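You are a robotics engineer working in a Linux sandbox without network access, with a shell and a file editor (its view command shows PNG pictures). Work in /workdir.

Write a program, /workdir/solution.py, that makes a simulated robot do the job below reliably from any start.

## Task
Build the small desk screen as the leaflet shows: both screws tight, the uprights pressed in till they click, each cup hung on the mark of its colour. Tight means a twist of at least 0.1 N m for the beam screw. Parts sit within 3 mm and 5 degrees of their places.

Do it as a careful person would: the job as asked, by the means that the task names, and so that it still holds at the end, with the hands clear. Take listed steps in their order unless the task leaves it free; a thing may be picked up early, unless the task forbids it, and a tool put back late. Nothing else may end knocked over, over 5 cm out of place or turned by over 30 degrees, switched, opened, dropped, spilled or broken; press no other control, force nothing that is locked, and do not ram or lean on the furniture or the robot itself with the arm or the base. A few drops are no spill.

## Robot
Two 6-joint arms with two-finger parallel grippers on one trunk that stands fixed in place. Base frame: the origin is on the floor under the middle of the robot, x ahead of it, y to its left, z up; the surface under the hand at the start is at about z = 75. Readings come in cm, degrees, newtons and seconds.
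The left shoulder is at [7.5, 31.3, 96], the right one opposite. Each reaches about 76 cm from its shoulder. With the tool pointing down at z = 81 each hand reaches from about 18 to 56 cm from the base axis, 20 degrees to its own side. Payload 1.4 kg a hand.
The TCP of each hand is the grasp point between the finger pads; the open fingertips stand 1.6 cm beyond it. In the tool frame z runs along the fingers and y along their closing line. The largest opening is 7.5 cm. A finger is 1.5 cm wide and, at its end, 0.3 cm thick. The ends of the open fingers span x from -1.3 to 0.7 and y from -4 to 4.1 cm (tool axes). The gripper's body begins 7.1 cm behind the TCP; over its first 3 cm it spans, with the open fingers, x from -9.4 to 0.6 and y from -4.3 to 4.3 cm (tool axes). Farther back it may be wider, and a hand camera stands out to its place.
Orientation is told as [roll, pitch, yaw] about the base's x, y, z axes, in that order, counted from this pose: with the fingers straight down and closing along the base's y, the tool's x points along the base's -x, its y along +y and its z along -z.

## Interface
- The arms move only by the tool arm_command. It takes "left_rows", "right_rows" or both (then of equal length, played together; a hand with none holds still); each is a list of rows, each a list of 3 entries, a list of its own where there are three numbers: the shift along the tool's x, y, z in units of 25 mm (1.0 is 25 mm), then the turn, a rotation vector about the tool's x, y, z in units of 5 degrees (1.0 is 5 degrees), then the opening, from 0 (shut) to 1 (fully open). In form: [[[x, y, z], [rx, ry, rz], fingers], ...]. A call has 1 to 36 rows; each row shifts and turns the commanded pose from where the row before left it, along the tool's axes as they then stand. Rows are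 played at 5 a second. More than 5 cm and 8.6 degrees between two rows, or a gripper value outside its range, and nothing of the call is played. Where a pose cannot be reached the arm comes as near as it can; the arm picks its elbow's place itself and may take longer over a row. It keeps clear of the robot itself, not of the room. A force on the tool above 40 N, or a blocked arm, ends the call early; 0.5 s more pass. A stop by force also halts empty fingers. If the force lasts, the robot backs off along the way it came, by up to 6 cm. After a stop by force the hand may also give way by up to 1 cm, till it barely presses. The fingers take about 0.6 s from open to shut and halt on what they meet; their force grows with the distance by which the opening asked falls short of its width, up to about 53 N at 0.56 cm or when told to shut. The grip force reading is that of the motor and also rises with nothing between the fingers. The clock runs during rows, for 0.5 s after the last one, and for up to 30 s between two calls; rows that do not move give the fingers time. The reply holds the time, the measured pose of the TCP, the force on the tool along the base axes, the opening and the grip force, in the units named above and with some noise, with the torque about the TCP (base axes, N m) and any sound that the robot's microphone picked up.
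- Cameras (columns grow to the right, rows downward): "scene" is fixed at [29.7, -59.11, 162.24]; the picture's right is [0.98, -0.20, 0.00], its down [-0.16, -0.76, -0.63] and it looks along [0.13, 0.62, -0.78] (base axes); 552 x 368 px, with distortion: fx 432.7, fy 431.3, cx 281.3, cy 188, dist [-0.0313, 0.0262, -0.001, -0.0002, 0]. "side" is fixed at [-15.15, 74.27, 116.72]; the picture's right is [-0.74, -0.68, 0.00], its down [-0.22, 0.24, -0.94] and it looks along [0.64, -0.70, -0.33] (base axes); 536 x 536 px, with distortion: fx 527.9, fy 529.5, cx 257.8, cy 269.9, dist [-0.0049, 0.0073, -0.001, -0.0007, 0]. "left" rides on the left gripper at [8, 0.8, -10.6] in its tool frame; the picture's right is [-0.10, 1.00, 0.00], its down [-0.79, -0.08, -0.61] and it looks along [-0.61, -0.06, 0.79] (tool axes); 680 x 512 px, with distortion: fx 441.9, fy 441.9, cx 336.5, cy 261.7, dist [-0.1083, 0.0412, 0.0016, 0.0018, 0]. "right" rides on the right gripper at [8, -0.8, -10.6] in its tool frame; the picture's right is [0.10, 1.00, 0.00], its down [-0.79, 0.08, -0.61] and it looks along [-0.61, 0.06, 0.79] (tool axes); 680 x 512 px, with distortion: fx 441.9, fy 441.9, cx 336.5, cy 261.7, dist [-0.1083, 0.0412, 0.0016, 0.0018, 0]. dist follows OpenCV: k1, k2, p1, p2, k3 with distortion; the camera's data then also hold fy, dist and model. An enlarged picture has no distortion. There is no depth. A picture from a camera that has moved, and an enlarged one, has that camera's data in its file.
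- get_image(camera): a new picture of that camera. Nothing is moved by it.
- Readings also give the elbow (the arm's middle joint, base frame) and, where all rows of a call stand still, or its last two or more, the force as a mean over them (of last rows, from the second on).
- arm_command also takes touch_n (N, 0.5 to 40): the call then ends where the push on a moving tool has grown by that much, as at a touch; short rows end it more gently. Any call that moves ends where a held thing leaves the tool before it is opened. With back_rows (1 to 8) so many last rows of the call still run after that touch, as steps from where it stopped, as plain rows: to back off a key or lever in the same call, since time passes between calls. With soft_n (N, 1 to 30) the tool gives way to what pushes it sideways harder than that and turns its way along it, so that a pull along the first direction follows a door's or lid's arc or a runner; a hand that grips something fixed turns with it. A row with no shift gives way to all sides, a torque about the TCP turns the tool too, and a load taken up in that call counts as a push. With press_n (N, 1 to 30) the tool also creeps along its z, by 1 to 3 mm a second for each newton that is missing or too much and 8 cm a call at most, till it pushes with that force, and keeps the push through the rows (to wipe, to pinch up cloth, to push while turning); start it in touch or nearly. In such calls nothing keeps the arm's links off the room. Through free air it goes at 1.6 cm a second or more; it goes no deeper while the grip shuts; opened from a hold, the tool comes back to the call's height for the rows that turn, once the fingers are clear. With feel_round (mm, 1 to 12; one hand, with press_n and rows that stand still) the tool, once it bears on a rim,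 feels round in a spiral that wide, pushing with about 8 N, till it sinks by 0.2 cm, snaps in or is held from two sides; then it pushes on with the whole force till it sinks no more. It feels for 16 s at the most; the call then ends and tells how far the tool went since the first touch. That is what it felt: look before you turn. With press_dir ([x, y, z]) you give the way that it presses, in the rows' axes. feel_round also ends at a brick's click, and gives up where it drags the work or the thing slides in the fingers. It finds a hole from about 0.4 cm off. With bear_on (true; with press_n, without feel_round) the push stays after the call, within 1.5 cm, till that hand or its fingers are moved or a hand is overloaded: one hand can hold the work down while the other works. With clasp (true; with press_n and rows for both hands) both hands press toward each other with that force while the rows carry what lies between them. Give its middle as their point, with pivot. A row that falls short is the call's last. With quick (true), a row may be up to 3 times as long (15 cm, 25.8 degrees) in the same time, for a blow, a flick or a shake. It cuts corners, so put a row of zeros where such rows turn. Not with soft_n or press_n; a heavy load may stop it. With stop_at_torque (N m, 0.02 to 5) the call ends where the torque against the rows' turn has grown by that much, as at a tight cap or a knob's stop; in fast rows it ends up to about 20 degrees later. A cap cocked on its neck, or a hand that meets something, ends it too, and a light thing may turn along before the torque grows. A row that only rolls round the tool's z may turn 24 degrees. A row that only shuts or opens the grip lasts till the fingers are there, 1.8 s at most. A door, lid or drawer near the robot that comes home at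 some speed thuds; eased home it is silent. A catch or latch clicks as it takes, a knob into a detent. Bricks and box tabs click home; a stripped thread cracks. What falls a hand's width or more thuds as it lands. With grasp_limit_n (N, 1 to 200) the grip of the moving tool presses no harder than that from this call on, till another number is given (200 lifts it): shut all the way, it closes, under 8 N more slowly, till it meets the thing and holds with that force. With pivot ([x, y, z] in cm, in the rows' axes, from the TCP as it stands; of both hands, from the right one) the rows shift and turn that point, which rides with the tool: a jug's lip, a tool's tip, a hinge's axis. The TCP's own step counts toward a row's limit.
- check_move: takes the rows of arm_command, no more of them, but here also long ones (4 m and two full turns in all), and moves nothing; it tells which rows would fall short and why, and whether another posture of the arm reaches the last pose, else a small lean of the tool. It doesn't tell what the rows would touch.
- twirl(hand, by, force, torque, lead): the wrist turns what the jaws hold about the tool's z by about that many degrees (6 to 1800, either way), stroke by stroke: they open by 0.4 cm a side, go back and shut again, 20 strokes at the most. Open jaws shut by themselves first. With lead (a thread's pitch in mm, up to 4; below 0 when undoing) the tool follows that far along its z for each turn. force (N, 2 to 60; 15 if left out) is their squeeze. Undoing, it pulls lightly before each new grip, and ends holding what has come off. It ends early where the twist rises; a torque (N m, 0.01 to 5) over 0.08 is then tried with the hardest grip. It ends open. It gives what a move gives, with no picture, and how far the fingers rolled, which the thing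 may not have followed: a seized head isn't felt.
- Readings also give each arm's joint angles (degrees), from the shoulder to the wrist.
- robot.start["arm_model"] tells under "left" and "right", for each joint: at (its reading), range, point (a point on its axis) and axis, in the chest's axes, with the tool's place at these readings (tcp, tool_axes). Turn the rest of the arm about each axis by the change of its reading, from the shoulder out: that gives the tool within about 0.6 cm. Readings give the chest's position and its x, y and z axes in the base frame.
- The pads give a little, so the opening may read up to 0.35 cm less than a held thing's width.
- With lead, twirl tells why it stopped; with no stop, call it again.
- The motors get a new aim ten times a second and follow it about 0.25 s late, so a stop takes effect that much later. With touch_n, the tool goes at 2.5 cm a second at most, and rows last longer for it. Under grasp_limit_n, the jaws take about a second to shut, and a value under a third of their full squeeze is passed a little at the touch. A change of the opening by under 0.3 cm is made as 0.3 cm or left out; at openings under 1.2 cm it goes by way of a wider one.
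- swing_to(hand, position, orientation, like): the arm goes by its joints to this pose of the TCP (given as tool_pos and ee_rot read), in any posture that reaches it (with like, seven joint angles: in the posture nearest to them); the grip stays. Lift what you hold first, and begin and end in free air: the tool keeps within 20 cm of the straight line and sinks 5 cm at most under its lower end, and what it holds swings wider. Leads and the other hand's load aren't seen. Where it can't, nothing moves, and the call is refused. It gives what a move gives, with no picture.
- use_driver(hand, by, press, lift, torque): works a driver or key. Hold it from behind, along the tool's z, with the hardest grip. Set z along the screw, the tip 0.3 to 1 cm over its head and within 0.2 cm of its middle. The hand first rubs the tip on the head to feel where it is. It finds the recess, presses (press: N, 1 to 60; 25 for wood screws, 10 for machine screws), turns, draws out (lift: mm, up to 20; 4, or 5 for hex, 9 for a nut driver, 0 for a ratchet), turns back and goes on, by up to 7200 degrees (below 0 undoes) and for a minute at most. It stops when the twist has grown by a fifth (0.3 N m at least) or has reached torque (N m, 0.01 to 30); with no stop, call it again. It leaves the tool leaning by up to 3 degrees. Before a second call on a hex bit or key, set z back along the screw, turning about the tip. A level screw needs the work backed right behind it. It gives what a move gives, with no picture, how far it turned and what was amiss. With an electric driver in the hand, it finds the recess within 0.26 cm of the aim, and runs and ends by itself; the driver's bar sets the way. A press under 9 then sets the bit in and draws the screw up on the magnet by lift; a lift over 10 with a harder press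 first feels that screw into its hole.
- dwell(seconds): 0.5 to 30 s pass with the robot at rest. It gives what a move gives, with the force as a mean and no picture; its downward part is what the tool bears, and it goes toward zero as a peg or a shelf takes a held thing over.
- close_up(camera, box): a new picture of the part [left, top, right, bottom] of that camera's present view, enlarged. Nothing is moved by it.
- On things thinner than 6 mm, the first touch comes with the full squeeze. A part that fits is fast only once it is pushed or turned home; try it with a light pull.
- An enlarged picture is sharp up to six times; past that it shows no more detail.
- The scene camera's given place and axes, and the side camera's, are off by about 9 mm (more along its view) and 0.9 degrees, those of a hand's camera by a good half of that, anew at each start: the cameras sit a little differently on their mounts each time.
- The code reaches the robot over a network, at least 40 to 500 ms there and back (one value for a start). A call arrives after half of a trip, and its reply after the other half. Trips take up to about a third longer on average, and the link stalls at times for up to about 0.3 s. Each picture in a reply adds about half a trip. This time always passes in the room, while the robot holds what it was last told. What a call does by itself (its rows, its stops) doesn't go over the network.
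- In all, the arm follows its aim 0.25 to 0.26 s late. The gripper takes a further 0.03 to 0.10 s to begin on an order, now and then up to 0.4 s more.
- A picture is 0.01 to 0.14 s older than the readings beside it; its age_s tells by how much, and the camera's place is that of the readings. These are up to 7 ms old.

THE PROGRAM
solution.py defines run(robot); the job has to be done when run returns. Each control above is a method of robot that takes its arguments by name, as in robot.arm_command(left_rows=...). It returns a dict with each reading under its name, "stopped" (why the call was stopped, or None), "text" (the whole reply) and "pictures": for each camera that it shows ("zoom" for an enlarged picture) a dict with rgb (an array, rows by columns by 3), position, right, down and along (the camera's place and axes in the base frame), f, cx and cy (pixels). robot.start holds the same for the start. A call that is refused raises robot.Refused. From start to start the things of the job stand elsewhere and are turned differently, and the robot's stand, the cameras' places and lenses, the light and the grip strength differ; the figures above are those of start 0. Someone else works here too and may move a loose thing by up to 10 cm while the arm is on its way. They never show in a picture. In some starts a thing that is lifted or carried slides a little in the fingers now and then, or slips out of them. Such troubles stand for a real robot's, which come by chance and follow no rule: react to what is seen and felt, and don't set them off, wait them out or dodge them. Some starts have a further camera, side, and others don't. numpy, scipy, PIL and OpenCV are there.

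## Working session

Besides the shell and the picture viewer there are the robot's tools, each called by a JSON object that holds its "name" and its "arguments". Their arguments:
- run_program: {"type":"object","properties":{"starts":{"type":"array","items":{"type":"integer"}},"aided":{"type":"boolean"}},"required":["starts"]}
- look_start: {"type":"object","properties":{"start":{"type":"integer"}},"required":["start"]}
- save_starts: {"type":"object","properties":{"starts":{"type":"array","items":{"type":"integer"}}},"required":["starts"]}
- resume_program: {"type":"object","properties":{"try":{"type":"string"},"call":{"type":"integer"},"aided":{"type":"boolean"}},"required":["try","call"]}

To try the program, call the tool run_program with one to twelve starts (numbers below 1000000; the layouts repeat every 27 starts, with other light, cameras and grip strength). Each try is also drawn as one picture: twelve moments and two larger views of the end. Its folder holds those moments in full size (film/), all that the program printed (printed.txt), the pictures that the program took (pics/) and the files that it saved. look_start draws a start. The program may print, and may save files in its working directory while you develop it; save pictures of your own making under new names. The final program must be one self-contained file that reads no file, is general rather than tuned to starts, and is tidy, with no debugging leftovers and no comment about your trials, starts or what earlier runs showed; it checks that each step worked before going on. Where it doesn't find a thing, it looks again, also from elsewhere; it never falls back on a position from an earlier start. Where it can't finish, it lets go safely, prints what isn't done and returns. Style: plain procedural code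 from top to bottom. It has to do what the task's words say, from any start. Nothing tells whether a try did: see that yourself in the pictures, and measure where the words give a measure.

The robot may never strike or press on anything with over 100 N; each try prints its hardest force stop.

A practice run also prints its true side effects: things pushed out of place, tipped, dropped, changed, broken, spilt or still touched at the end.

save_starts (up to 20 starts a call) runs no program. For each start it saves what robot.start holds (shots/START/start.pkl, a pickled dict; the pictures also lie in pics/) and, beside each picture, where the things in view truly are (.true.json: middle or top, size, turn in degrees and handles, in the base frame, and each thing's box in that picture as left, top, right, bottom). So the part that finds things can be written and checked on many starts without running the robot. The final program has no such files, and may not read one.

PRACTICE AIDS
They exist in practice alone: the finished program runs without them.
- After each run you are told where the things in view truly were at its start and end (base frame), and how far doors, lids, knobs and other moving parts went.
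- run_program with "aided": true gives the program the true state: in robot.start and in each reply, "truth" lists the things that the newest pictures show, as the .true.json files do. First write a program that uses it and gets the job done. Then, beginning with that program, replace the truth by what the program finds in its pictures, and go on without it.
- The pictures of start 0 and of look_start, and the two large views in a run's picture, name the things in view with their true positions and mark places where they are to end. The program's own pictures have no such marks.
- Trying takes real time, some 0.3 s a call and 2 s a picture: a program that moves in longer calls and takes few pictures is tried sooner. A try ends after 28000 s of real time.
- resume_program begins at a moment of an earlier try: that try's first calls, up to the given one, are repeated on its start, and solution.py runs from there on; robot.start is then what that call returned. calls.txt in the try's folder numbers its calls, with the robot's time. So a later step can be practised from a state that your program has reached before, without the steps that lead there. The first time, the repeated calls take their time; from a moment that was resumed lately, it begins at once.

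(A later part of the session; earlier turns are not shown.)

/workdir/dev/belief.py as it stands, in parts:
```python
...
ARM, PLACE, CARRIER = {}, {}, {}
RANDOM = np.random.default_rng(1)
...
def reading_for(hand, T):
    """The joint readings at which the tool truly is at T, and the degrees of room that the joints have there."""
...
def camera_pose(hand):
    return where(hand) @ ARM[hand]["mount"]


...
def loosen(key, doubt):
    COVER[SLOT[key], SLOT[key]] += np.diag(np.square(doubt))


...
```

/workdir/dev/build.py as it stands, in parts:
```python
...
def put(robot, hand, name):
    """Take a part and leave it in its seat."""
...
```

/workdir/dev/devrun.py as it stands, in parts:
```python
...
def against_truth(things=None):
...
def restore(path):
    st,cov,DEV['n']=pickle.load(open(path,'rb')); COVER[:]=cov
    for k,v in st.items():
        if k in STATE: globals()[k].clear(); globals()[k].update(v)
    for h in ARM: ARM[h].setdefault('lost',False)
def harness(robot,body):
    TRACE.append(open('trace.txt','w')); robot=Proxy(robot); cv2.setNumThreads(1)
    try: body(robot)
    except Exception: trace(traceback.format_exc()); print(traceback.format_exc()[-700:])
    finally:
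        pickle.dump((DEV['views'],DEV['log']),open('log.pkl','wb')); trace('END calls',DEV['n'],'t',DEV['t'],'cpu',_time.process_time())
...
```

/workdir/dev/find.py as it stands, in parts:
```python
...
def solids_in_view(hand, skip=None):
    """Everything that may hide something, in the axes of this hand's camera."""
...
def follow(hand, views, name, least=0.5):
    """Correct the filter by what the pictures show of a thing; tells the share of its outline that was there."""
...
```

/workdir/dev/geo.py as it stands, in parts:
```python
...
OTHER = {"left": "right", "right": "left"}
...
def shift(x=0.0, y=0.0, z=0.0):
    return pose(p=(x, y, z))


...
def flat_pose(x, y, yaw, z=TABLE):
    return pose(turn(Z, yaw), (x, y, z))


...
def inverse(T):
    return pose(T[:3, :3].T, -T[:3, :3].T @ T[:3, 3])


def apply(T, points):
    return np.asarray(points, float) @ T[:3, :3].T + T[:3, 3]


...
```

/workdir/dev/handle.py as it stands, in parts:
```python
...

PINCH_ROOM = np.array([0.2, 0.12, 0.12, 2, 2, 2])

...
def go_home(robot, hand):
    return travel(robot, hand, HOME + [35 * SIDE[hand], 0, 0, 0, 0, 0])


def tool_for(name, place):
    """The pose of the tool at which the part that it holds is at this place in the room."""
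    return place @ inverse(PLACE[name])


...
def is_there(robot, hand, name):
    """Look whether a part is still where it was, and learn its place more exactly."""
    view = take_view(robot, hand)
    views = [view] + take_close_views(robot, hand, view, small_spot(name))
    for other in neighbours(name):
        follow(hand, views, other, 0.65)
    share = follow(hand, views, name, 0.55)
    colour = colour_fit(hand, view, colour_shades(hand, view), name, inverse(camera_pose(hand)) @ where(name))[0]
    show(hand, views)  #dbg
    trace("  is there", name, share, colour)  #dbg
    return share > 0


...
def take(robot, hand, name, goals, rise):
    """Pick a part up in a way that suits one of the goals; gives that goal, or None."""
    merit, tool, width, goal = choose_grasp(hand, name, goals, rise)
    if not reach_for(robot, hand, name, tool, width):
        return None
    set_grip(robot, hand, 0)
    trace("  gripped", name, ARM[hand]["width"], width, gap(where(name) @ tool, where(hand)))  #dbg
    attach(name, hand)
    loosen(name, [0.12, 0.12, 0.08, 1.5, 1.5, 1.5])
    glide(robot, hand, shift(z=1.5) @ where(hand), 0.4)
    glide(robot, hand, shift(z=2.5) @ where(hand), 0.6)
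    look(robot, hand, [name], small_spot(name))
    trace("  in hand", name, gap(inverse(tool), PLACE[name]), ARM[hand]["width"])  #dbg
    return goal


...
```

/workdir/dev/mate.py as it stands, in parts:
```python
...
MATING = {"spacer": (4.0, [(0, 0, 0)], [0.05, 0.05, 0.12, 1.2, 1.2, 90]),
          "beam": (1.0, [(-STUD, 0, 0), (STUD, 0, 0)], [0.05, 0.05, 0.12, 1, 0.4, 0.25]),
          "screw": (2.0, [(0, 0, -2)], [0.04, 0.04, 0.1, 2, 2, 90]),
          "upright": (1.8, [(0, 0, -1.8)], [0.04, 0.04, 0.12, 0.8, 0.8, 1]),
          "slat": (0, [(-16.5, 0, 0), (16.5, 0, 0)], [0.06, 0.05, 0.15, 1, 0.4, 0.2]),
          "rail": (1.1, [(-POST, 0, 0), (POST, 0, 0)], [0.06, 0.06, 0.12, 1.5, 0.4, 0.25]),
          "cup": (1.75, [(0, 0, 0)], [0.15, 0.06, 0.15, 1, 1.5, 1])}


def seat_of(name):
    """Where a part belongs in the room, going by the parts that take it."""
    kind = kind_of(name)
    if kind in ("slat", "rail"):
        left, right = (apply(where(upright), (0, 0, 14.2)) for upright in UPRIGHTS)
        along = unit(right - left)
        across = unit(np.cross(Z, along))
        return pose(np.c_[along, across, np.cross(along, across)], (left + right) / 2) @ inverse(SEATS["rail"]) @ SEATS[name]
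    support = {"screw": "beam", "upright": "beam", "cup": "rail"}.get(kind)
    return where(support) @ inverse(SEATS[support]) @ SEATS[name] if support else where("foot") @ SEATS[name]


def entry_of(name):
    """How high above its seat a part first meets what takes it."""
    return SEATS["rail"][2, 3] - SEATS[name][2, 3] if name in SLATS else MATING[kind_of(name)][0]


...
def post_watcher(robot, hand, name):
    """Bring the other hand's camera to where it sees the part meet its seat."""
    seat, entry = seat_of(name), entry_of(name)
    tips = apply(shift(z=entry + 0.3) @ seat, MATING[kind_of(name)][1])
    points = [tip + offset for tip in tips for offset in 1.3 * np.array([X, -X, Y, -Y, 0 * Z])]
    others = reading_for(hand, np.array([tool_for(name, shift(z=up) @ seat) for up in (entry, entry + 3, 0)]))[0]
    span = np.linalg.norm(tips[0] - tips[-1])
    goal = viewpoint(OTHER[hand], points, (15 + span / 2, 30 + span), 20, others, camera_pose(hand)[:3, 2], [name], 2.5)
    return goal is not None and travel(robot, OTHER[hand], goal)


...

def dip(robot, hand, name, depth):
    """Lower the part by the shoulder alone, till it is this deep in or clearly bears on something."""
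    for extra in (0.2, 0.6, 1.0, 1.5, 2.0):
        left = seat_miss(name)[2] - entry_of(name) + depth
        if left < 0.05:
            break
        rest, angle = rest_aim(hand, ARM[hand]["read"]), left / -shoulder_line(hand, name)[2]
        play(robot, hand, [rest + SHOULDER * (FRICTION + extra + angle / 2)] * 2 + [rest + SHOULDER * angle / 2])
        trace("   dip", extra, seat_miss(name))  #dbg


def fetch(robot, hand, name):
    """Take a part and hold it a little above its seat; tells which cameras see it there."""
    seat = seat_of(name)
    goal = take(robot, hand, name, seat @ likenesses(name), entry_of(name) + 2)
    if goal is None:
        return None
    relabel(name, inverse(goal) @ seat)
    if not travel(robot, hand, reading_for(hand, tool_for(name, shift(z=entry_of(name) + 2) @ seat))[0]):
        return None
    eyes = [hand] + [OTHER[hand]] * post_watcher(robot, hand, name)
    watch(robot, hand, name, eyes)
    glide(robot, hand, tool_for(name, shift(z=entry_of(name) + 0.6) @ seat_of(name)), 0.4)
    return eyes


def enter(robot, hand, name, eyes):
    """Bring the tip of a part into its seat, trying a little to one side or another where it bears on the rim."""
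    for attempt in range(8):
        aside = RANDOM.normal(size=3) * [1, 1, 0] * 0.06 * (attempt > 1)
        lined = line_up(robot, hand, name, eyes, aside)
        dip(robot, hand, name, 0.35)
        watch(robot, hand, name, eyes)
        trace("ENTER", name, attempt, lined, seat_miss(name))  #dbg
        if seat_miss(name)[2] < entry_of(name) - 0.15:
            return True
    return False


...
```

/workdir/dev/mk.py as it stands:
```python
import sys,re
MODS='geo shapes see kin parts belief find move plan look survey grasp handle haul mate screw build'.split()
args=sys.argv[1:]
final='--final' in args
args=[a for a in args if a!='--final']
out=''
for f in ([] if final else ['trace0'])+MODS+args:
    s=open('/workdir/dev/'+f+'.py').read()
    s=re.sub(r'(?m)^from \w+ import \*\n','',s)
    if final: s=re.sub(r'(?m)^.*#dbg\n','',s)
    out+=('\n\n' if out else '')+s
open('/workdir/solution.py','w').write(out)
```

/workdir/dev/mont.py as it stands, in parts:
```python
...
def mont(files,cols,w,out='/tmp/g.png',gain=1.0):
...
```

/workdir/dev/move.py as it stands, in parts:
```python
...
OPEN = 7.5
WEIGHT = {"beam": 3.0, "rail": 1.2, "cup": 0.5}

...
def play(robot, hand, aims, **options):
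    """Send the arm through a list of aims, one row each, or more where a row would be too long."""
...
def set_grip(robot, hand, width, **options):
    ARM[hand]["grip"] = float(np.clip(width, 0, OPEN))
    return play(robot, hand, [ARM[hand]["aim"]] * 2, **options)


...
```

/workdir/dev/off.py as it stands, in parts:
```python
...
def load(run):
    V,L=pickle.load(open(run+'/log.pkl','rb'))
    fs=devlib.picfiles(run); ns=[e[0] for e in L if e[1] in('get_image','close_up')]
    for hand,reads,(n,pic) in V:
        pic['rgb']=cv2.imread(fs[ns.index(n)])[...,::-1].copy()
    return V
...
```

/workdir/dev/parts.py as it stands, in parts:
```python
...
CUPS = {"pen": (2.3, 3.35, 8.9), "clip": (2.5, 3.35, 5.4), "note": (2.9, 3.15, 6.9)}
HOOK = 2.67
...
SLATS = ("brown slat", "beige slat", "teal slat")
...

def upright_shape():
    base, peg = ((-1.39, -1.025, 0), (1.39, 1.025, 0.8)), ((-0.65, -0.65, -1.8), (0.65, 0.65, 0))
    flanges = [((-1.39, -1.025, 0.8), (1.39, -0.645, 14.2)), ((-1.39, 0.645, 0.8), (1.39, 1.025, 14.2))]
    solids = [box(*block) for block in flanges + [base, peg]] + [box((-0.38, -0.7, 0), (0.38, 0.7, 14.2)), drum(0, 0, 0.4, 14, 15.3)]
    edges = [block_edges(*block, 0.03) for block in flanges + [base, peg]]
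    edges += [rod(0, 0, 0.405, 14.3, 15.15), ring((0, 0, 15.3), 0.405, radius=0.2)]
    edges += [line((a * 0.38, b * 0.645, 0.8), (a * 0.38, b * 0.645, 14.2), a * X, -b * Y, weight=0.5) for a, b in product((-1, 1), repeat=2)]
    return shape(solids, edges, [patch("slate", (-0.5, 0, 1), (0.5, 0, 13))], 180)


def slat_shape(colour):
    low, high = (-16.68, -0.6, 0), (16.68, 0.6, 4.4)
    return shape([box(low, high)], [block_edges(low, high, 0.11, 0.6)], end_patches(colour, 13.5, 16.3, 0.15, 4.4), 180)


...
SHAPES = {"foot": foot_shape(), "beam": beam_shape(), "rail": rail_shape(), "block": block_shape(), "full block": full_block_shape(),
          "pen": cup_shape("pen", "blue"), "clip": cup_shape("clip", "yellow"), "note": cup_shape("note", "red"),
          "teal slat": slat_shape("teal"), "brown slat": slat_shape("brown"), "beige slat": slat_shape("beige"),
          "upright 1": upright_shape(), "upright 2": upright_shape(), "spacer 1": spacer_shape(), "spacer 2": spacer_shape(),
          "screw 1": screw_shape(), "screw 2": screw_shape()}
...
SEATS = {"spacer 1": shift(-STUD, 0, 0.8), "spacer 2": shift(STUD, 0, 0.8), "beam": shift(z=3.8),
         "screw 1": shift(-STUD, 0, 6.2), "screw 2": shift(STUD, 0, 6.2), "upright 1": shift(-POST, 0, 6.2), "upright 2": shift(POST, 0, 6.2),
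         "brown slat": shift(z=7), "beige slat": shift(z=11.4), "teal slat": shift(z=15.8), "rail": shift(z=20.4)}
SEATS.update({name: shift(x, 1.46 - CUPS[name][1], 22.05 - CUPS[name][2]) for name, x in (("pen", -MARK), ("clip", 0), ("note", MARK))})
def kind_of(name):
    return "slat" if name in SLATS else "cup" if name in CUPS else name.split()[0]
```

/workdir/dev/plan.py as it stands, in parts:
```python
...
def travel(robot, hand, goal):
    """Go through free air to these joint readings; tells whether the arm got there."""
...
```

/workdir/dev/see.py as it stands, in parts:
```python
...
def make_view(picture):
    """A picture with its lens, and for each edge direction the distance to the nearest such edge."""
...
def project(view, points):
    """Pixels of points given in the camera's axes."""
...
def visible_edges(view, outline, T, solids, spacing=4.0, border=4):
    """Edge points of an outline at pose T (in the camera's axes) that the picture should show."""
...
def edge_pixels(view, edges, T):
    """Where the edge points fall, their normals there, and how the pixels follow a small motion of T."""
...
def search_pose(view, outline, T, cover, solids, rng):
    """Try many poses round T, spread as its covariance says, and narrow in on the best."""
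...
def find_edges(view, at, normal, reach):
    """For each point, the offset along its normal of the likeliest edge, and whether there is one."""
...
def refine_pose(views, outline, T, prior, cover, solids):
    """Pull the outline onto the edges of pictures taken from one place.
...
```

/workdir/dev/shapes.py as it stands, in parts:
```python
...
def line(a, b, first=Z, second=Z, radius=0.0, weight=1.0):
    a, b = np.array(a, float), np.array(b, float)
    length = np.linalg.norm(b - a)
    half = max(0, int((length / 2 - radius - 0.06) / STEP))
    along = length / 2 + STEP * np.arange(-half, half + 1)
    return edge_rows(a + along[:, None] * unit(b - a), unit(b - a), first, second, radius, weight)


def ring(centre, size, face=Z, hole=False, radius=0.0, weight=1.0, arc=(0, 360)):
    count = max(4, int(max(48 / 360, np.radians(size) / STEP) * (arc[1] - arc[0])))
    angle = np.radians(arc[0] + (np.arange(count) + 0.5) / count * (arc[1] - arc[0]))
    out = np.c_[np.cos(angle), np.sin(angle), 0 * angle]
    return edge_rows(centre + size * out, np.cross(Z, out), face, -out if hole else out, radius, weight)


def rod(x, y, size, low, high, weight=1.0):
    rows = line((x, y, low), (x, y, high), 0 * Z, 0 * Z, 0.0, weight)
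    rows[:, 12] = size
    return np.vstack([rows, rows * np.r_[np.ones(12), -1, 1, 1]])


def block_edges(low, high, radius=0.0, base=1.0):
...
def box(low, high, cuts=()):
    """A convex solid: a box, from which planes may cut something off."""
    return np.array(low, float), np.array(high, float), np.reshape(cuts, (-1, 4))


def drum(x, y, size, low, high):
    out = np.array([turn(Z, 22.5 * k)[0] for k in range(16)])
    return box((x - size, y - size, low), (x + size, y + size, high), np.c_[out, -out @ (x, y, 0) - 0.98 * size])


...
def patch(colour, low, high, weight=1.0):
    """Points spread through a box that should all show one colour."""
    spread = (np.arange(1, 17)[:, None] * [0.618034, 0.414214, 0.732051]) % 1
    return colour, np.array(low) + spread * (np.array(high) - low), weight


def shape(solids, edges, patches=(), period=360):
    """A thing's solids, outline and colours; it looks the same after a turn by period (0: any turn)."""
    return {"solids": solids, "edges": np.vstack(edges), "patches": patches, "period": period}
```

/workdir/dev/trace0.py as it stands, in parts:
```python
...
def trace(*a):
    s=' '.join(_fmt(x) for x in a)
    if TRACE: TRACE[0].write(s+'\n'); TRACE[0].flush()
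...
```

View /tmp/g.png

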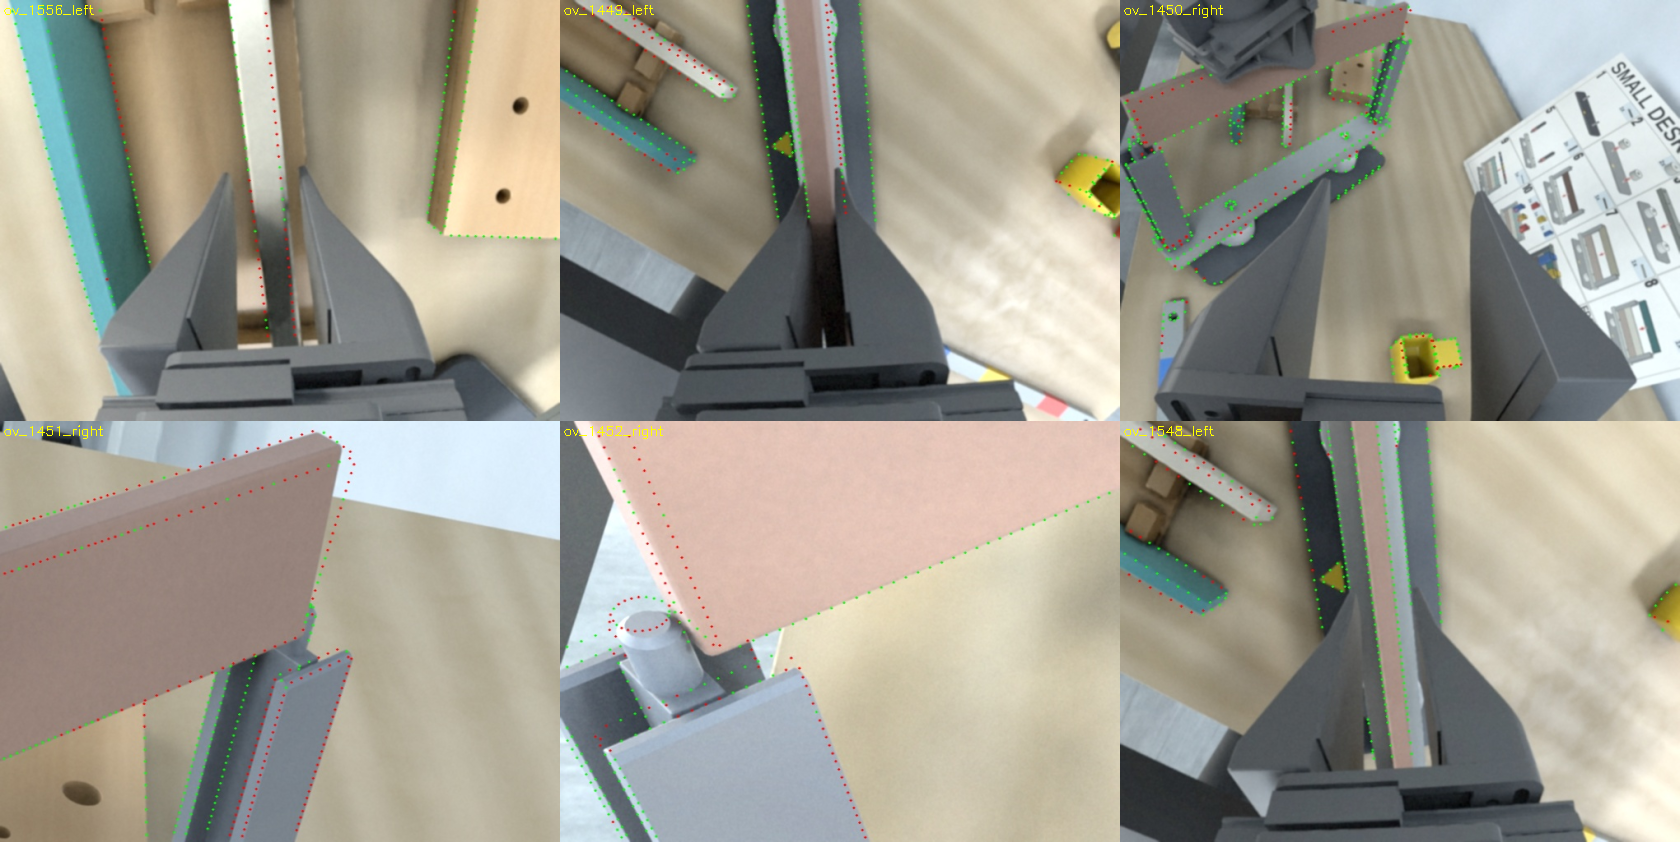

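```bash
cd /workdir/dev; cat > t14.py <<'E'
from devrun import *
import mont
np.set_printoptions(precision=3,suppress=True,linewidth=190)
def moved(o,T):
    e=o['edges'].copy(); e[:,:3]=apply(T,e[:,:3]); return e,[box(a+T[:3,3],b+T[:3,3]) for a,b,c in o['solids']]
u=SHAPES['upright 1']; low=dict(u); low['edges']=u['edges'][u['edges'][:,2]<13]
parts=[moved(SHAPES['beam'],np.eye(4)),moved(SHAPES['foot'],shift(z=-3.8)),moved(low,shift(-17.2,0,2.4))]
whole=shape(sum([p[1] for p in parts],[]),[p[0] for p in parts])
ims=[]
for pics,T,sol,B,solb in pickle.load(open('/workdir/runs/031_start0/views.pkl','rb')):
    views=[make_view(p) for p in pics]
    cov=np.diag([.3,.3,.3,1,1,1])**2
    for _ in range(3): B,M,_,share,c=refine_pose(views,whole,B,B,cov,solb[:12])
    U=B@shift(-17.2,0,2.4); v=views[2]
    print(share,c,np.sqrt(np.diag(np.linalg.inv(M))),inverse(U)[:3,3])
    im=(255*(v['smooth']/np.percentile(v['smooth'],99)).clip(0,1)**0.8).astype(np.uint8)[...,::-1].copy()
    for z,col in ((13.8,(255,0,0)),(14.0,(0,255,0)),(14.2,(0,0,255))):
        pts=np.vstack([np.linspace((-1.39,s*1.025,z),(1.39,s*1.025,z),25) for s in(-1,1)])
        for p in project(v,apply(U,pts)): cv2.circle(im,(int(p[0]*8),int(p[1]*8)),7,col,-1,cv2.LINE_AA,3)
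    for z,col in ((15.0,(255,0,0)),(15.2,(0,255,0))):
        a=np.linspace(0,6.28,24)
        for p in project(v,apply(U,np.c_[0.27*np.cos(a),0.27*np.sin(a),z+0*a])): cv2.circle(im,(int(p[0]*8),int(p[1]*8)),6,col,-1,cv2.LINE_AA,3)
    c=project(v,apply(U,[(0,0,14.4)]))[0].astype(int); c=np.clip(c,(200,150),(480,362))
    ims.append(im[c[1]-150:c[1]+150,c[0]-200:c[0]+200])
mont.mont(ims,2,760)
E
python3 t14.py
```

```text
0.8510075681582467 1236 [0.012 0.035 0.065 0.104 0.048 0.057] [ -5.557 -13.367  28.073]
0.8866841257041834 1076 [0.018 0.042 0.048 0.165 0.097 0.098] [ 10.714 -17.396  20.104]
0.9561379053982382 1195 [0.033 0.028 0.065 0.064 0.168 0.083] [19.175  6.513 18.862]
0.955421293271591 1413 [0.031 0.015 0.048 0.051 0.148 0.044] [28.001  7.913 28.478]
```

View /tmp/g.png

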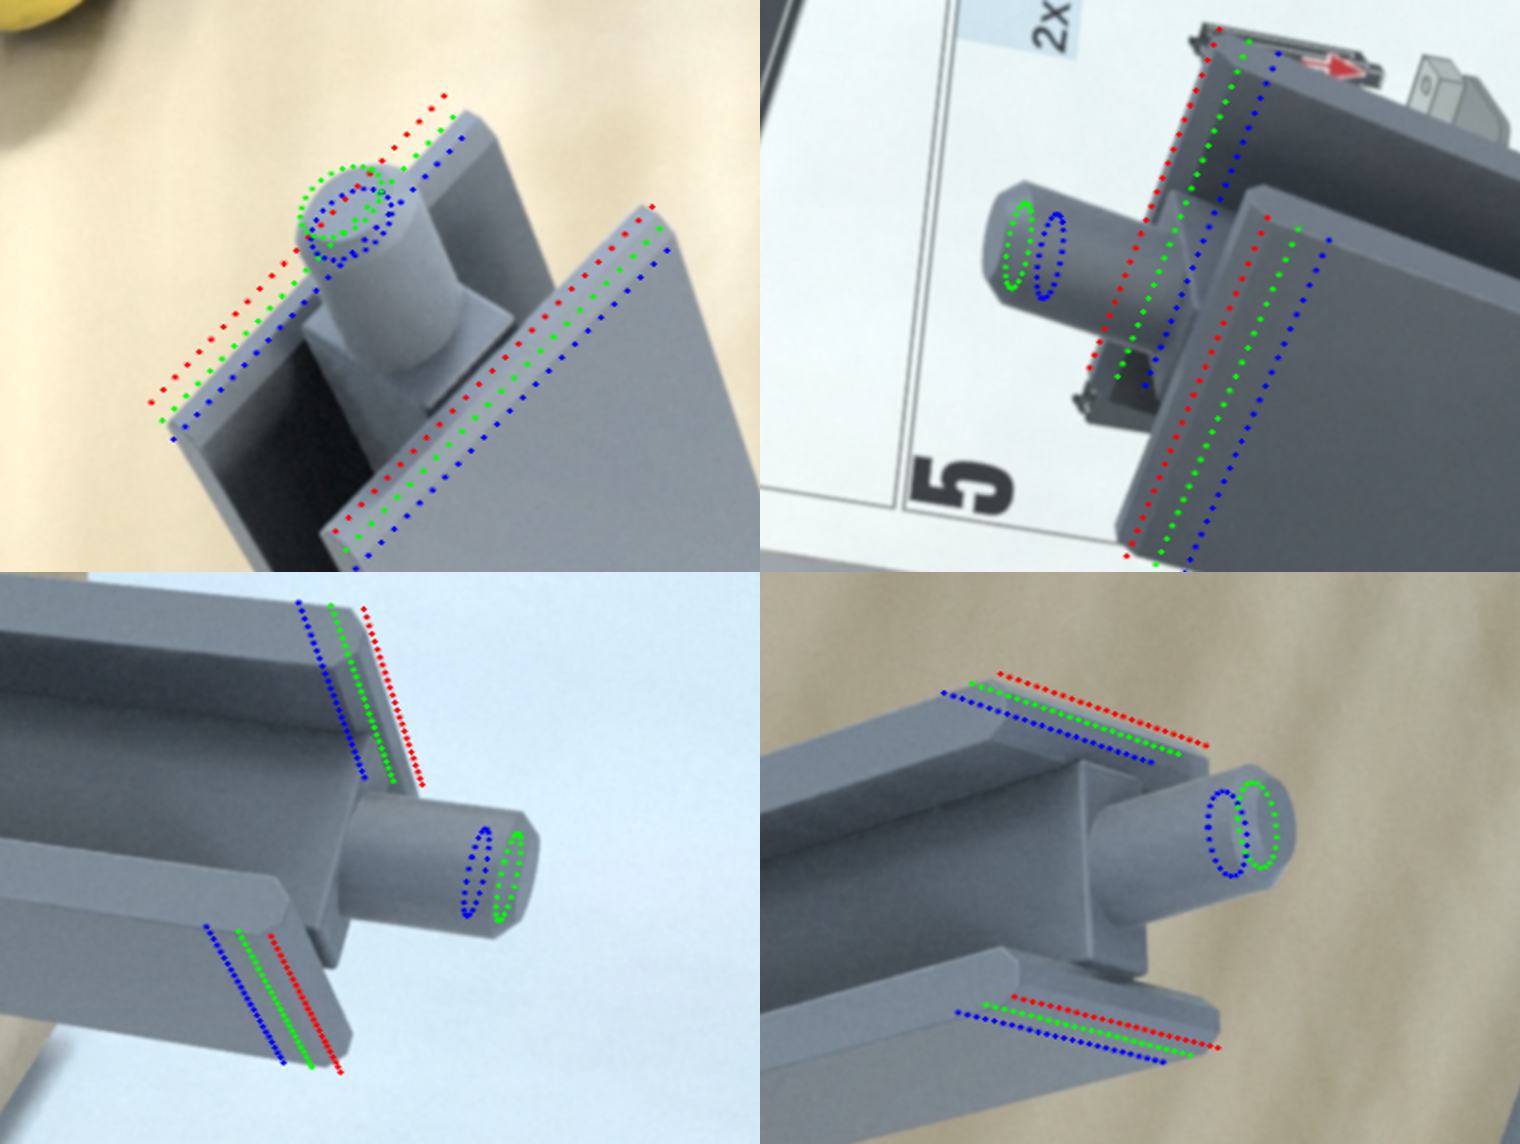

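```bash
cd /workdir/dev; python3 - <<'E'
def sub(f,a,b,n=1):
    s=open(f).read(); assert a in s,(f,a); open(f,'w').write(s.replace(a,b) if n==0 else s.replace(a,b,n))
open('ed.py','w').write('''def sub(f,a,b,n=1):
    f='/workdir/dev/'+f; s=open(f).read(); assert a in s,(f,a); open(f,'w').write(s.replace(a,b) if n==0 else s.replace(a,b,n))
def between(f,a,b,new):
    f='/workdir/dev/'+f; s=open(f).read(); i=s.index(a); j=s.index(b,i+1) if b else len(s); open(f,'w').write(s[:i]+new+s[j:])
''')
from ed import *
between('parts.py','def upright_shape','def slat_shape','''def upright_shape():
    base, peg = ((-1.39, -1.025, 0), (1.39, 1.025, 0.75)), ((-0.65, -0.65, -1.8), (0.65, 0.65, 0))
    flanges = [((-1.39, -1.025, 0.75), (1.39, -0.645, 14)), ((-1.39, 0.645, 0.75), (1.39, 1.025, 14))]
    solids = [box(*block) for block in flanges + [base, peg]] + [box((-0.38, -0.7, 0), (0.38, 0.7, 14.1)), drum(0, 0, 0.4, 14, 15.2)]
    edges = np.vstack([block_edges(*block, 0.03) for block in flanges + [base, peg]])
    edges = [edges[edges[:, 2] < 13.9], rod(0, 0, 0.405, 14.3, 15.15), ring((0, 0, 15.3), 0.405, radius=0.2)]
    for a, b in product((-1, 1), repeat=2):
        edges.append(line((a * 0.38, b * 0.645, 0.8), (a * 0.38, b * 0.645, 14), a * X, -b * Y, weight=0.5))
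        edges.append(line((-1.39, a * 0.85 + b * 0.17, 14.2), (1.39, a * 0.85 + b * 0.17, 14.2), Z, b * Y, 0.16))
    return shape(solids, edges, [patch("slate", (-0.5, 0, 1), (0.5, 0, 13))], 180)


''')
sub('parts.py','"brown slat": shift(z=7), "beige slat": shift(z=11.4), "teal slat": shift(z=15.8)','"brown slat": shift(z=6.93), "beige slat": shift(z=11.33), "teal slat": shift(z=15.73)')
sub('move.py','WEIGHT = {"beam": 3.0, "rail": 1.2, "cup": 0.5}','WEIGHT = {"beam": 3.0, "rail": 1.2, "cup": 0.5, "slat": 0.6}')
sub('mate.py','[0.06, 0.05, 0.15, 1, 0.4, 0.2]','[0.07, 0.08, 0.2, 1.5, 0.5, 0.3]')
sub('mate.py','return SEATS["rail"][2, 3] - SEATS[name][2, 3] if','return SEATS["rail"][2, 3] + 1.1 - SEATS[name][2, 3] if')
sub('mate.py','''    span = np.linalg.norm(tips[0] - tips[-1])
''','''    span = np.linalg.norm(tips[0] - tips[-1])
    set_grip(robot, OTHER[hand], 0.5)
''')
sub('mate.py','''    if not travel(robot, hand, reading_for(hand, tool_for(name, shift(z=entry_of(name) + 2) @ seat))[0]):''',
'''    staging = seat @ (shift(0, -2, entry_of(name) + 1) if name in CUPS else shift(z=entry_of(name) + 2))
    if not travel(robot, hand, reading_for(hand, tool_for(name, staging))[0]):''')
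sub('mate.py','''    for attempt in range(8):
        aside''','''    depth = 1.6 if name in SLATS else 0.4
    for attempt in range(8):
        aside''')
sub('mate.py','dip(robot, hand, name, 0.35)','dip(robot, hand, name, depth)')
sub('mate.py','< entry_of(name) - 0.15:','< entry_of(name) - depth + 0.2:')
sub('mate.py','''"cup": (1.75, [(0, 0, 0)],''','''"cup": (1.75, [(0, 0, 0)],''')
sub('mate.py','''def seat_of(name):''','''def tips_of(name):
    """The places on a part at which it first meets what takes it."""
    return np.array(MATING[kind_of(name)][1]) + ((0, CUPS[name][1] - 0.25, CUPS[name][2] - 2) if name in CUPS else 0)


def seat_of(name):''')
s=open('mate.py').read(); i=s.index('def seat_of'); s=s[:i]+s[i:].replace('MATING[kind_of(name)][1]','tips_of(name)'); open('mate.py','w').write(s)
sub('handle.py','''    share = follow(hand, views, name, 0.55)
''','''    loosen(name, [0.05, 0.05, 0.02, 2 if name in SLATS else 0.2, 0.1, 0.3])
    share = follow(hand, views, name, 0.5)
''')
sub('handle.py','''    set_grip(robot, hand, 0)
    trace("  gripped"''','''    set_grip(robot, hand, 0, grasp_limit_n=GENTLE.get(kind_of(name), 200))
    play(robot, hand, [ARM[hand]["aim"]] * 3)
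    trace("  gripped"''')
sub('handle.py','PINCH_ROOM = ','GENTLE = {"slat": 30, "cup": 25}\nPINCH_ROOM = ')
sub('handle.py','loosen(name, [0.12, 0.12, 0.08, 1.5, 1.5, 1.5])','loosen(name, [0.12, 0.12, 0.08, 3 if name in SLATS else 1.5, 1.5, 1.5])')
E
cat > x1.py <<'E'
def body(robot):
    restore('/workdir/runs/032_start0/cp_done_brown slat.pkl')
    for hand,name in [('left',n) for n in SLATS[1:]]+[('right',n) for n in ('rail','pen','clip','note')]:
        trace('=====',name)
        go_home(robot,OTHER[hand])
        ok=put(robot,hand,name)
        trace('PUT',name,ok,[r for r in against_truth() if r[0]==name])
        if not ok: break
def run(robot): harness(robot,body)
E
python3 mk.py devrun x1
```

```text
(no output)
```

{"name": "resume_program", "arguments": {"try": "032_start0", "call": 1549, "aided": true}}

```text
start 0: the program ran to its end; ended at 2594 s after 174 calls; force stops 0; side effects: none; picture: runs/033_start0/film.png
truly, at the start (base frame, cm): screen foot middle [61.5, 7.0, 77.4], turned -90.0 degrees; round spacer middle [72.6, 31.4, 76.5], turned -164.0 degrees; round spacer middle [63.0, 36.4, 76.5], turned -167.0 degrees; short beam middle [42.4, -13.1, 76.2], turned -84.0 degrees; felt slat middle [34.7, 29.9, 77.8], turned -92.0 degrees; felt slat middle [38.5, 29.8, 77.8], turned -92.0 degrees; felt slat middle [30.9, 30.0, 77.8], turned -92.0 degrees; top rail middle [33.5, -12.7, 75.7], turned -92.0 degrees; pen cup middle [53.1, -14.9, 79.4], turned -84.0 degrees; clip cup middle [52.9, -22.1, 77.7], turned -92.0 degrees; note cup middle [52.6, -33.1, 78.4], turned -83.0 degrees; beam screw middle [49.5, 32.5, 77.2], turned 172.0 degrees; grooved upright middle [53.8, 41.5, 84.5], turned -98.0 degrees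; beam screw middle [49.0, 28.5, 77.2], turned 172.0 degrees; grooved upright middle [53.0, 35.5, 84.5], turned -98.0 degrees; slat rest middle [34.7, 29.9, 76.0], turned -92.0 degrees
truly, at the end (base frame, cm): screen foot middle [38.7, 4.1, 77.4], turned -140.0 degrees; round spacer middle [46.4, 10.5, 77.3], turned 75.0 degrees; round spacer middle [31.0, -2.3, 77.3], turned 78.0 degrees; short beam middle [38.8, 4.1, 80.0], turned -140.0 degrees; felt slat middle [38.8, 4.1, 84.1], turned -140.0 degrees; felt slat middle [38.8, 4.1, 88.5], turned -140.0 degrees; felt slat middle [38.7, 4.1, 92.9], turned -140.0 degrees; top rail middle [38.8, 4.2, 96.1], turned -140.0 degrees; pen cup middle [51.5, -43.3, 79.4], turned -96.0 degrees; clip cup middle [52.9, -22.1, 77.7], turned -92.0 degrees; note cup middle [52.6, -33.1, 78.4], turned -83.0 degrees; beam screw middle [31.0, -2.3, 80.4], turned 136.0 degrees; grooved upright middle [25.6, -6.9, 87.9], turned 40.0 degrees; beam screw middle [46.4, 10.5, 80.4], turned 58.0 degrees; grooved upright middle [52.0, 15.1, 87.9], turned -139.0 degrees; cross screwdriver middle [62.3, -23.4, 76.5], turned -104.0 degrees
```

```bash
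cd /workdir/dev; W=130 ./tv 033 "track\|travel\|  dip\|LOWER" | tail -120
```

```text
===== beige slat
  grasp left beige slat merit 2.62 8.00 2.79 at [-2.00 0.00 2.60] lean 20.00 1.20
  is there beige slat 0.78 0.80
  is there beige slat 0.95 0.48
   settle left [0.03 0.05 -0.12 -0.41 0.22 0.08] 7
  gripped beige slat 0.78 1.20 [-0.03 -0.05 0.11 0.41 -0.22 -0.08]
  in hand beige slat [0.01 0.09 0.10 -1.05 0.13 0.05] 0.78
  viewpoint right [38.48 3.42 96.92] 20 [33.47 -23.90 115.50] 1.50 1.00
  watch left beige slat 0.79 [-0.35 0.08 12.58 0.47 0.15 0.61]
  watch right beige slat 0.86 [-0.39 -0.23 12.56 -3.49 0.34 0.45]
CHECKPOINT fetched_beige slat call 1578 t 2369.50 cpu 5.08
   settle left [0.02 -0.01 -0.17 0.58 0.25 -0.07] 3
  watch left beige slat 0.56 [0.03 -0.03 10.60 -0.64 -0.20 0.09]
  watch right beige slat 0.78 [0.03 -0.05 10.60 -0.79 -0.27 0.06]
  watch left beige slat 0.90 [0.00 -0.06 7.95 -4.74 -0.36 0.08]
  watch right beige slat 0.74 [-0.00 -0.06 7.90 -4.74 -0.37 0.10]
ENTER beige slat 0 True [-0.00 -0.06 7.90 -4.74 -0.37 0.10]
CHECKPOINT entered_beige slat call 1592 t 2378.40 cpu 8.21
  watch left beige slat 0.60 [0.00 -0.10 -0.04 -0.32 -0.12 -0.03]
  watch right beige slat 0.88 [0.01 -0.11 -0.03 -0.30 -0.17 -0.03]
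  watch left beige slat 1.00 [-0.00 -0.05 0.17 -0.03 0.08 0.17]
CHECKPOINT done_beige slat call 1607 t 2407.00 cpu 10.83
PUT beige slat True ((beige slat [-0.25 -0.64 0.33] -0.40 1))
===== teal slat
  grasp left teal slat merit 2.56 8.00 2.75 at [-2.00 0.00 2.60] lean 20.00 1.20
  is there teal slat 0.98 0.92
  is there teal slat 0.96 0.57
   settle left [-0.12 -0.03 0.07 0.02 0.27 0.03] 2
  gripped teal slat 0.78 1.20 [0.14 -0.01 -0.09 0.07 -0.24 0.01]
  in hand teal slat [0.08 -0.15 -0.15 0.34 0.10 0.23] 0.78
  viewpoint right [38.49 3.43 96.93] 26 [26.63 -27.04 111.64] 1.68 1.00
  watch left teal slat 0.91 [-0.38 -0.00 8.21 -0.25 0.56 0.01]
  watch right teal slat 0.82 [-0.44 -0.01 8.27 -0.29 0.45 0.07]
CHECKPOINT fetched_teal slat call 1631 t 2452.10 cpu 14.45
   settle left [0.05 0.01 0.01 0.59 0.07 -0.11] 2
  watch left teal slat 0.83 [0.00 0.00 6.03 -0.64 -0.08 0.10]
  watch right teal slat 0.64 [-0.00 -0.00 5.93 -0.69 0.26 0.07]
  watch left teal slat 0.60 [-0.08 -0.03 4.10 -3.47 0.15 0.12]
  watch right teal slat 0.52 [-0.10 -0.04 4.14 -3.46 0.09 0.09]
ENTER teal slat 0 True [-0.10 -0.04 4.14 -3.46 0.09 0.09]
CHECKPOINT entered_teal slat call 1645 t 2461.20 cpu 17.84
  watch left teal slat 0.55 [-0.30 -0.26 0.03 -0.69 1.13 -0.12]
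  watch right teal slat 0.72 [-0.27 -0.29 0.14 -0.74 0.95 -0.32]
  watch left teal slat 0.96 [-0.10 -0.05 0.20 -0.40 0.53 0.18]
CHECKPOINT done_teal slat call 1659 t 2484.90 cpu 20.37
PUT teal slat True ((teal slat [-0.17 -0.59 0.37] -0.36 0))
===== rail
  grasp right rail merit 6.89 5.79 8.00 at [0.00 0.00 2.05] lean 25.00 2.20
  is there rail 1.00 1.00
  is there rail 0.98 0.98
   settle right [0.03 -0.13 0.03 0.46 -0.20 0.01] 2
  gripped rail 2.11 2.20 [-0.03 0.13 -0.03 -0.46 0.20 -0.01]
  in hand rail [0.04 -0.01 -0.07 0.31 0.01 -0.10] 2.11
  viewpoint left [38.51 3.41 96.91] 10 [25.97 36.71 114.80] 1.55 1.00
  watch right rail 0.88 [0.19 -0.17 3.42 -0.40 -0.18 0.26]
  watch left rail 0.94 [0.16 -0.13 3.41 -0.76 -0.16 0.28]
CHECKPOINT fetched_rail call 1686 t 2547.60 cpu 26.07
   settle right [-0.01 0.01 -0.12 -0.47 0.18 -0.04] 6
  watch right rail 0.89 [-0.01 -0.03 1.52 0.45 -0.08 0.08]
  watch left rail 0.92 [-0.03 -0.01 1.49 0.57 -0.10 0.12]
  watch right rail 0.91 [-0.03 -0.03 0.48 0.76 -1.29 0.16]
  watch left rail 0.95 [-0.05 -0.02 0.45 0.72 -1.30 0.16]
ENTER rail 0 True [-0.05 -0.02 0.45 0.72 -1.30 0.16]
CHECKPOINT entered_rail call 1704 t 2560.00 cpu 29.80
  watch right rail 0.89 [-0.11 -0.08 -0.07 0.42 0.26 0.17]
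  watch left rail 0.89 [-0.12 -0.05 -0.09 0.36 0.30 0.10]
  watch right rail 0.88 [-0.00 -0.05 -0.03 0.06 0.21 0.15]
CHECKPOINT done_rail call 1717 t 2580.00 cpu 32.48
PUT rail True ((rail [-0.32 -0.71 0.06] -0.39 0))
===== pen
  grasp right pen merit -162.54 -134.01 6.38 at [0.00 -3.21 7.20] lean 40.00 0.28
  is there pen 0.00 0.38
CHECKPOINT fetched_pen call 1723 t 2593.40 cpu 33.49
PUT pen False ((pen [2.99 -1.16 -0.00] 6.36 0))
END calls 1723 t 2593.40 cpu 33.50
```

```bash
cd /workdir/dev; R=/workdir/runs/033_start0; tail -14 $R/trace.txt | cut -c1-150; python3 - <<'E'
import mont,glob
R='/workdir/runs/033_start0/'
fs=sorted(glob.glob(R+'ov_*'))
mont.mont([fs[-1],fs[-4],fs[-6],sorted(glob.glob(R+'film/*'))[-1]],2,620)
E
```

```text
===== pen
  travel left [35.00 0.00 105.00 65.00 0.00 0.00] corners 2
  track left 3 miss [0.05 0.09 -0.08 -0.09 -0.10 0.18]
  grasp right pen merit -162.54 -134.01 6.38 at [0.00 -3.21 7.20] lean 40.00 0.28
  travel right [-25.62 76.03 13.94 111.75 38.67 120.28] corners 3
  track right 34 miss [0.35 -2.70 6.27 -26.95 -0.35 -2.99]
   follow right note 21 0.11 0.18 [-0.02 0.03 0.01 0.03 -0.00 0.03] REJECT
   follow right clip 16 0.44 0.65 [0.00 0.06 0.03 0.07 0.01 -0.04] REJECT
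   follow right pen 225 0.38 10.17 [-0.25 0.20 0.11 -0.04 0.01 0.23] REJECT
  SHOW 1723 right 1 t 2593.40
  is there pen 0.00 0.38
CHECKPOINT fetched_pen call 1723 t 2593.40 cpu 33.49
PUT pen False ((pen [2.99 -1.16 -0.00] 6.36 0))
END calls 1723 t 2593.40 cpu 33.50
```

View /tmp/g.png

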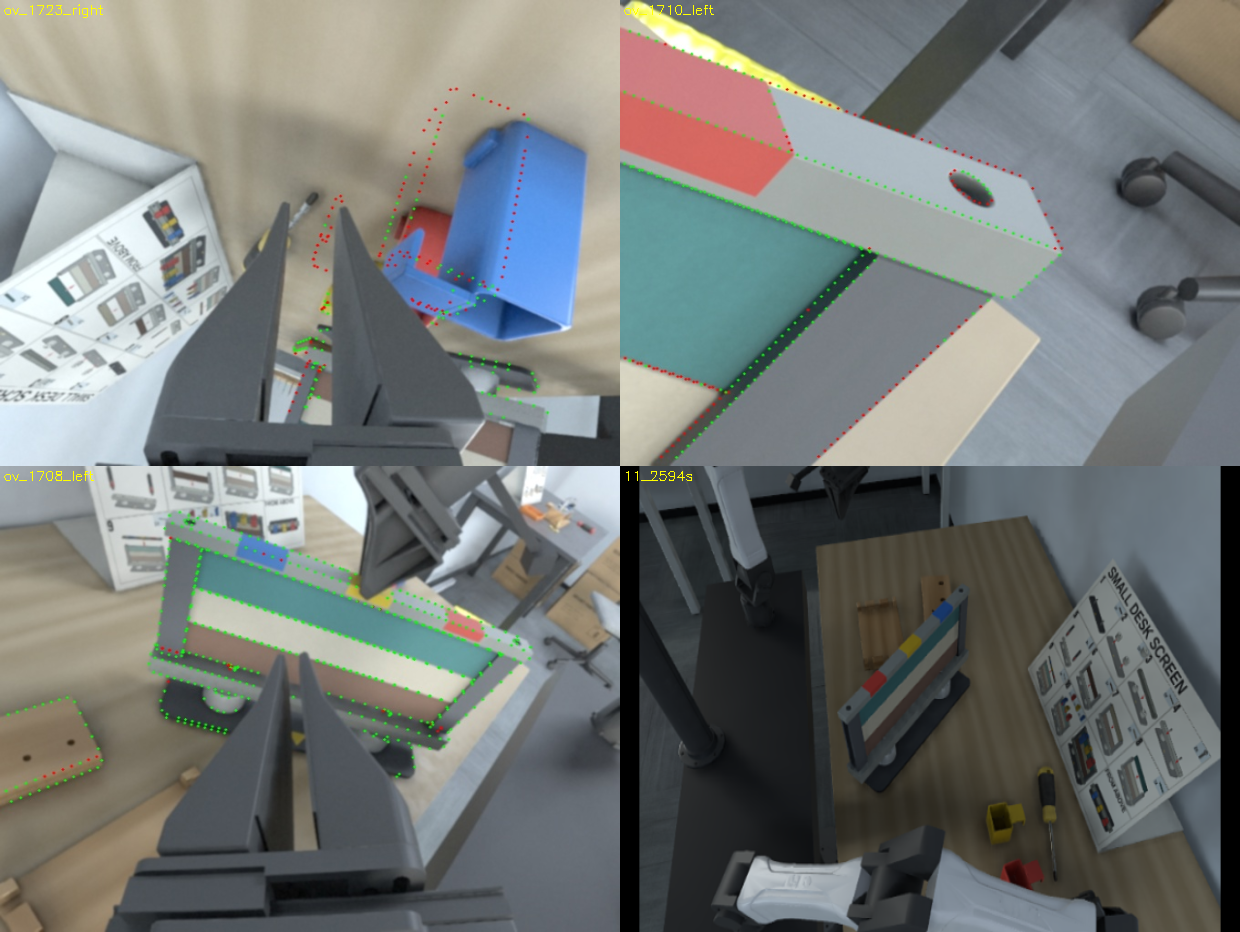

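```bash
cd /workdir/dev; ls /workdir/runs/016_start0/ | grep ov_ | tr '\n' ' '; python3 - <<'E'
import mont,glob,cv2,numpy as np
f=glob.glob('/workdir/runs/033_start0/pics/1723_*.png') or sorted(glob.glob('/workdir/runs/033_start0/pics/*.png'))[-1:]
print(f)
im=cv2.imread(f[0]); a=im[100:380,400:680]
ims=[cv2.resize(a,(680,512),interpolation=cv2.INTER_CUBIC)]
mont.mont(ims,1,800,gain=1.6)
E
ls /workdir/runs | tr '\n' ' '
```

```text
ov_0010_left.jpg ov_0013_right.jpg ov_0015_left.jpg ov_0017_right.jpg ov_0019_left.jpg ov_0021_left.jpg ov_0023_left.jpg ov_0025_left.jpg ov_0029_right.jpg ov_0031_right.jpg ov_0040_right.jpg ov_0042_right.jpg ov_0047_right.jpg ov_0049_right.jpg ov_0051_right.jpg ov_0059_right.jpg ov_0061_right.jpg ov_0066_right.jpg ov_0068_right.jpg ov_0070_right.jpg ov_0080_right.jpg ov_0082_right.jpg ov_0087_right.jpg ov_0089_right.jpg ov_0091_right.jpg ov_0099_right.jpg ov_0101_right.jpg ov_0103_right.jpg ov_0105_right.jpg ov_0107_right.jpg ov_0109_right.jpg ov_0111_right.jpg ov_0113_right.jpg ov_0115_right.jpg ov_0117_right.jpg ov_0119_right.jpg ov_0121_right.jpg ov_0123_right.jpg ov_0125_right.jpg ov_0127_right.jpg ov_0129_right.jpg ov_0131_right.jpg ov_0133_right.jpg ov_0135_right.jpg ov_0137_right.jpg ov_0139_right.jpg ov_0141_right.jpg ov_0143_right.jpg ov_0145_right.jpg ov_0147_right.jpg ov_0151_right.jpg ['/workdir/runs/033_start0/pics/1801_right.png']
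002_start7 003_start0 004_start4 005_start4 006_start4 007_start6 008_start4 009_start0 009_start1 009_start2 009_start8 010_start0 010_start1 011_start2 012_start2 013_start0 014_start1 014_start11 014_start14 014_start2 014_start3 014_start5 014_start6 014_start9 015_start0 016_start0 017_start0 018_start1 019_start1 020_start1 020_start2 021_start0 022_start0 023_start0 024_start0 025_start0 026_start0 027_start0 028_start0 029_start0 030_start0 031_start0 032_start0 033_start0 
```

View /tmp/g.png

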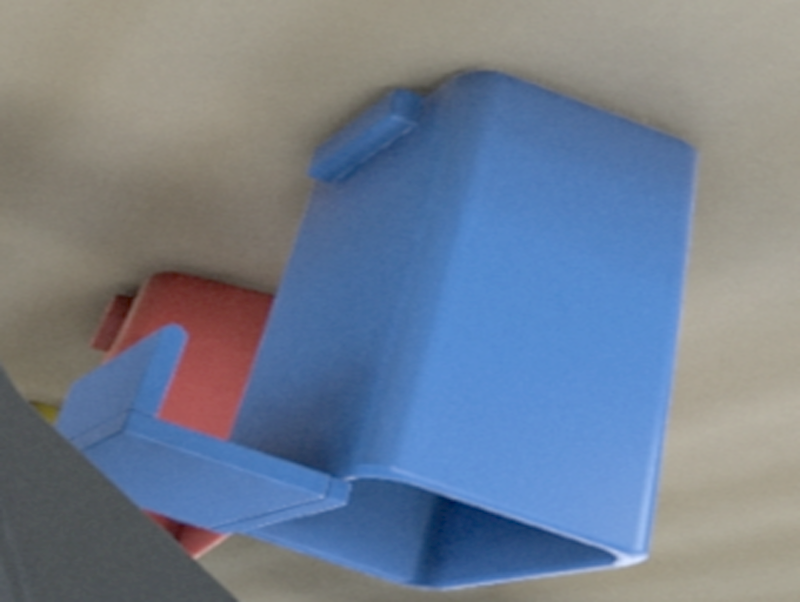

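```bash
cd /workdir/dev; cat > t15.py <<'E'
from devrun import *
import mont,json
np.set_printoptions(precision=3,suppress=True,linewidth=190)
R='/workdir/runs/033_start0/'
restore(R+'cp_fetched_pen.pkl')
f=R+'pics/1801_right.png'; p=json.load(open(f[:-4]+'.json')); p['rgb']=cv2.imread(f)[...,::-1].copy(); v=make_view(p)
T=inverse(camera_pose('right'))@flat_pose(51.3,-44,-96); sol=solids_in_view('right','pen')[:5]
cov=np.diag([1,1,.6,2,2,4])**2
T=search_pose(v,SHAPES['pen'],T,cov,sol,RANDOM)
for _ in range(2): T,_,_,share,c=refine_pose([v],SHAPES['pen'],T,T,cov,sol)
print(share,c,inverse(T)[:3,3])
S=4; x0,y0=400,100
im=cv2.resize((255*(v['smooth']/255)**0.6).astype(np.uint8)[y0:y0+280,x0:x0+280,::-1],None,fx=S,fy=S,interpolation=cv2.INTER_CUBIC)
def dots(P,col):
    for q in (project(v,apply(T,P))-(x0,y0)+0.5)*S-0.5: cv2.circle(im,(int(q[0]*8),int(q[1]*8)),10,col,-1,cv2.LINE_AA,3)
dots(visible_edges(v,SHAPES['pen'],T,sol,2)['local'],(0,255,0))
back=3.35-HOOK
def score(w,d,a,b):
    o=shape([box((-w,back,a),(w,back+d,b))],[block_edges((-w,back,a),(w,back+d,b),0.03)])
    e=visible_edges(v,o,T,[(T,)+s for s in SHAPES['pen']['solids']],2); at,n,_,_=edge_pixels(v,e,T); off,there,sh=find_edges(v,at,n,3)
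    return np.mean(there*sh/(1+(off/0.7)**2)),e['local']
best=sorted(((score(*k)[0],k) for k in product((1,1.1,1.2,1.3,1.4,1.5),(.3,.4,.5,.6),(0,.2,.3,.4,.5,.6,.7),(.6,.8,.9,1,1.1,1.2,1.4)) if k[3]>k[2]+.25),reverse=True)[:5]; print(best)
dots(score(*best[0][1])[1],(0,0,255))
cv2.imwrite('/tmp/g.png',im[:1000,:1000])
E
python3 t15.py
```

```text
0.6685393258395668 291 [14.453  7.663 14.688]
[(np.float64(0.6710336777140417), (1.1, 0.5, 0.3, 1)), (np.float64(0.6539924426375019), (1.2, 0.5, 0.3, 1)), (np.float64(0.6104648677044855), (1.1, 0.5, 0.4, 1)), (np.float64(0.6084714119550662), (1.1, 0.5, 0, 1)), (np.float64(0.5966655764873601), (1, 0.5, 0.7, 1))]
```

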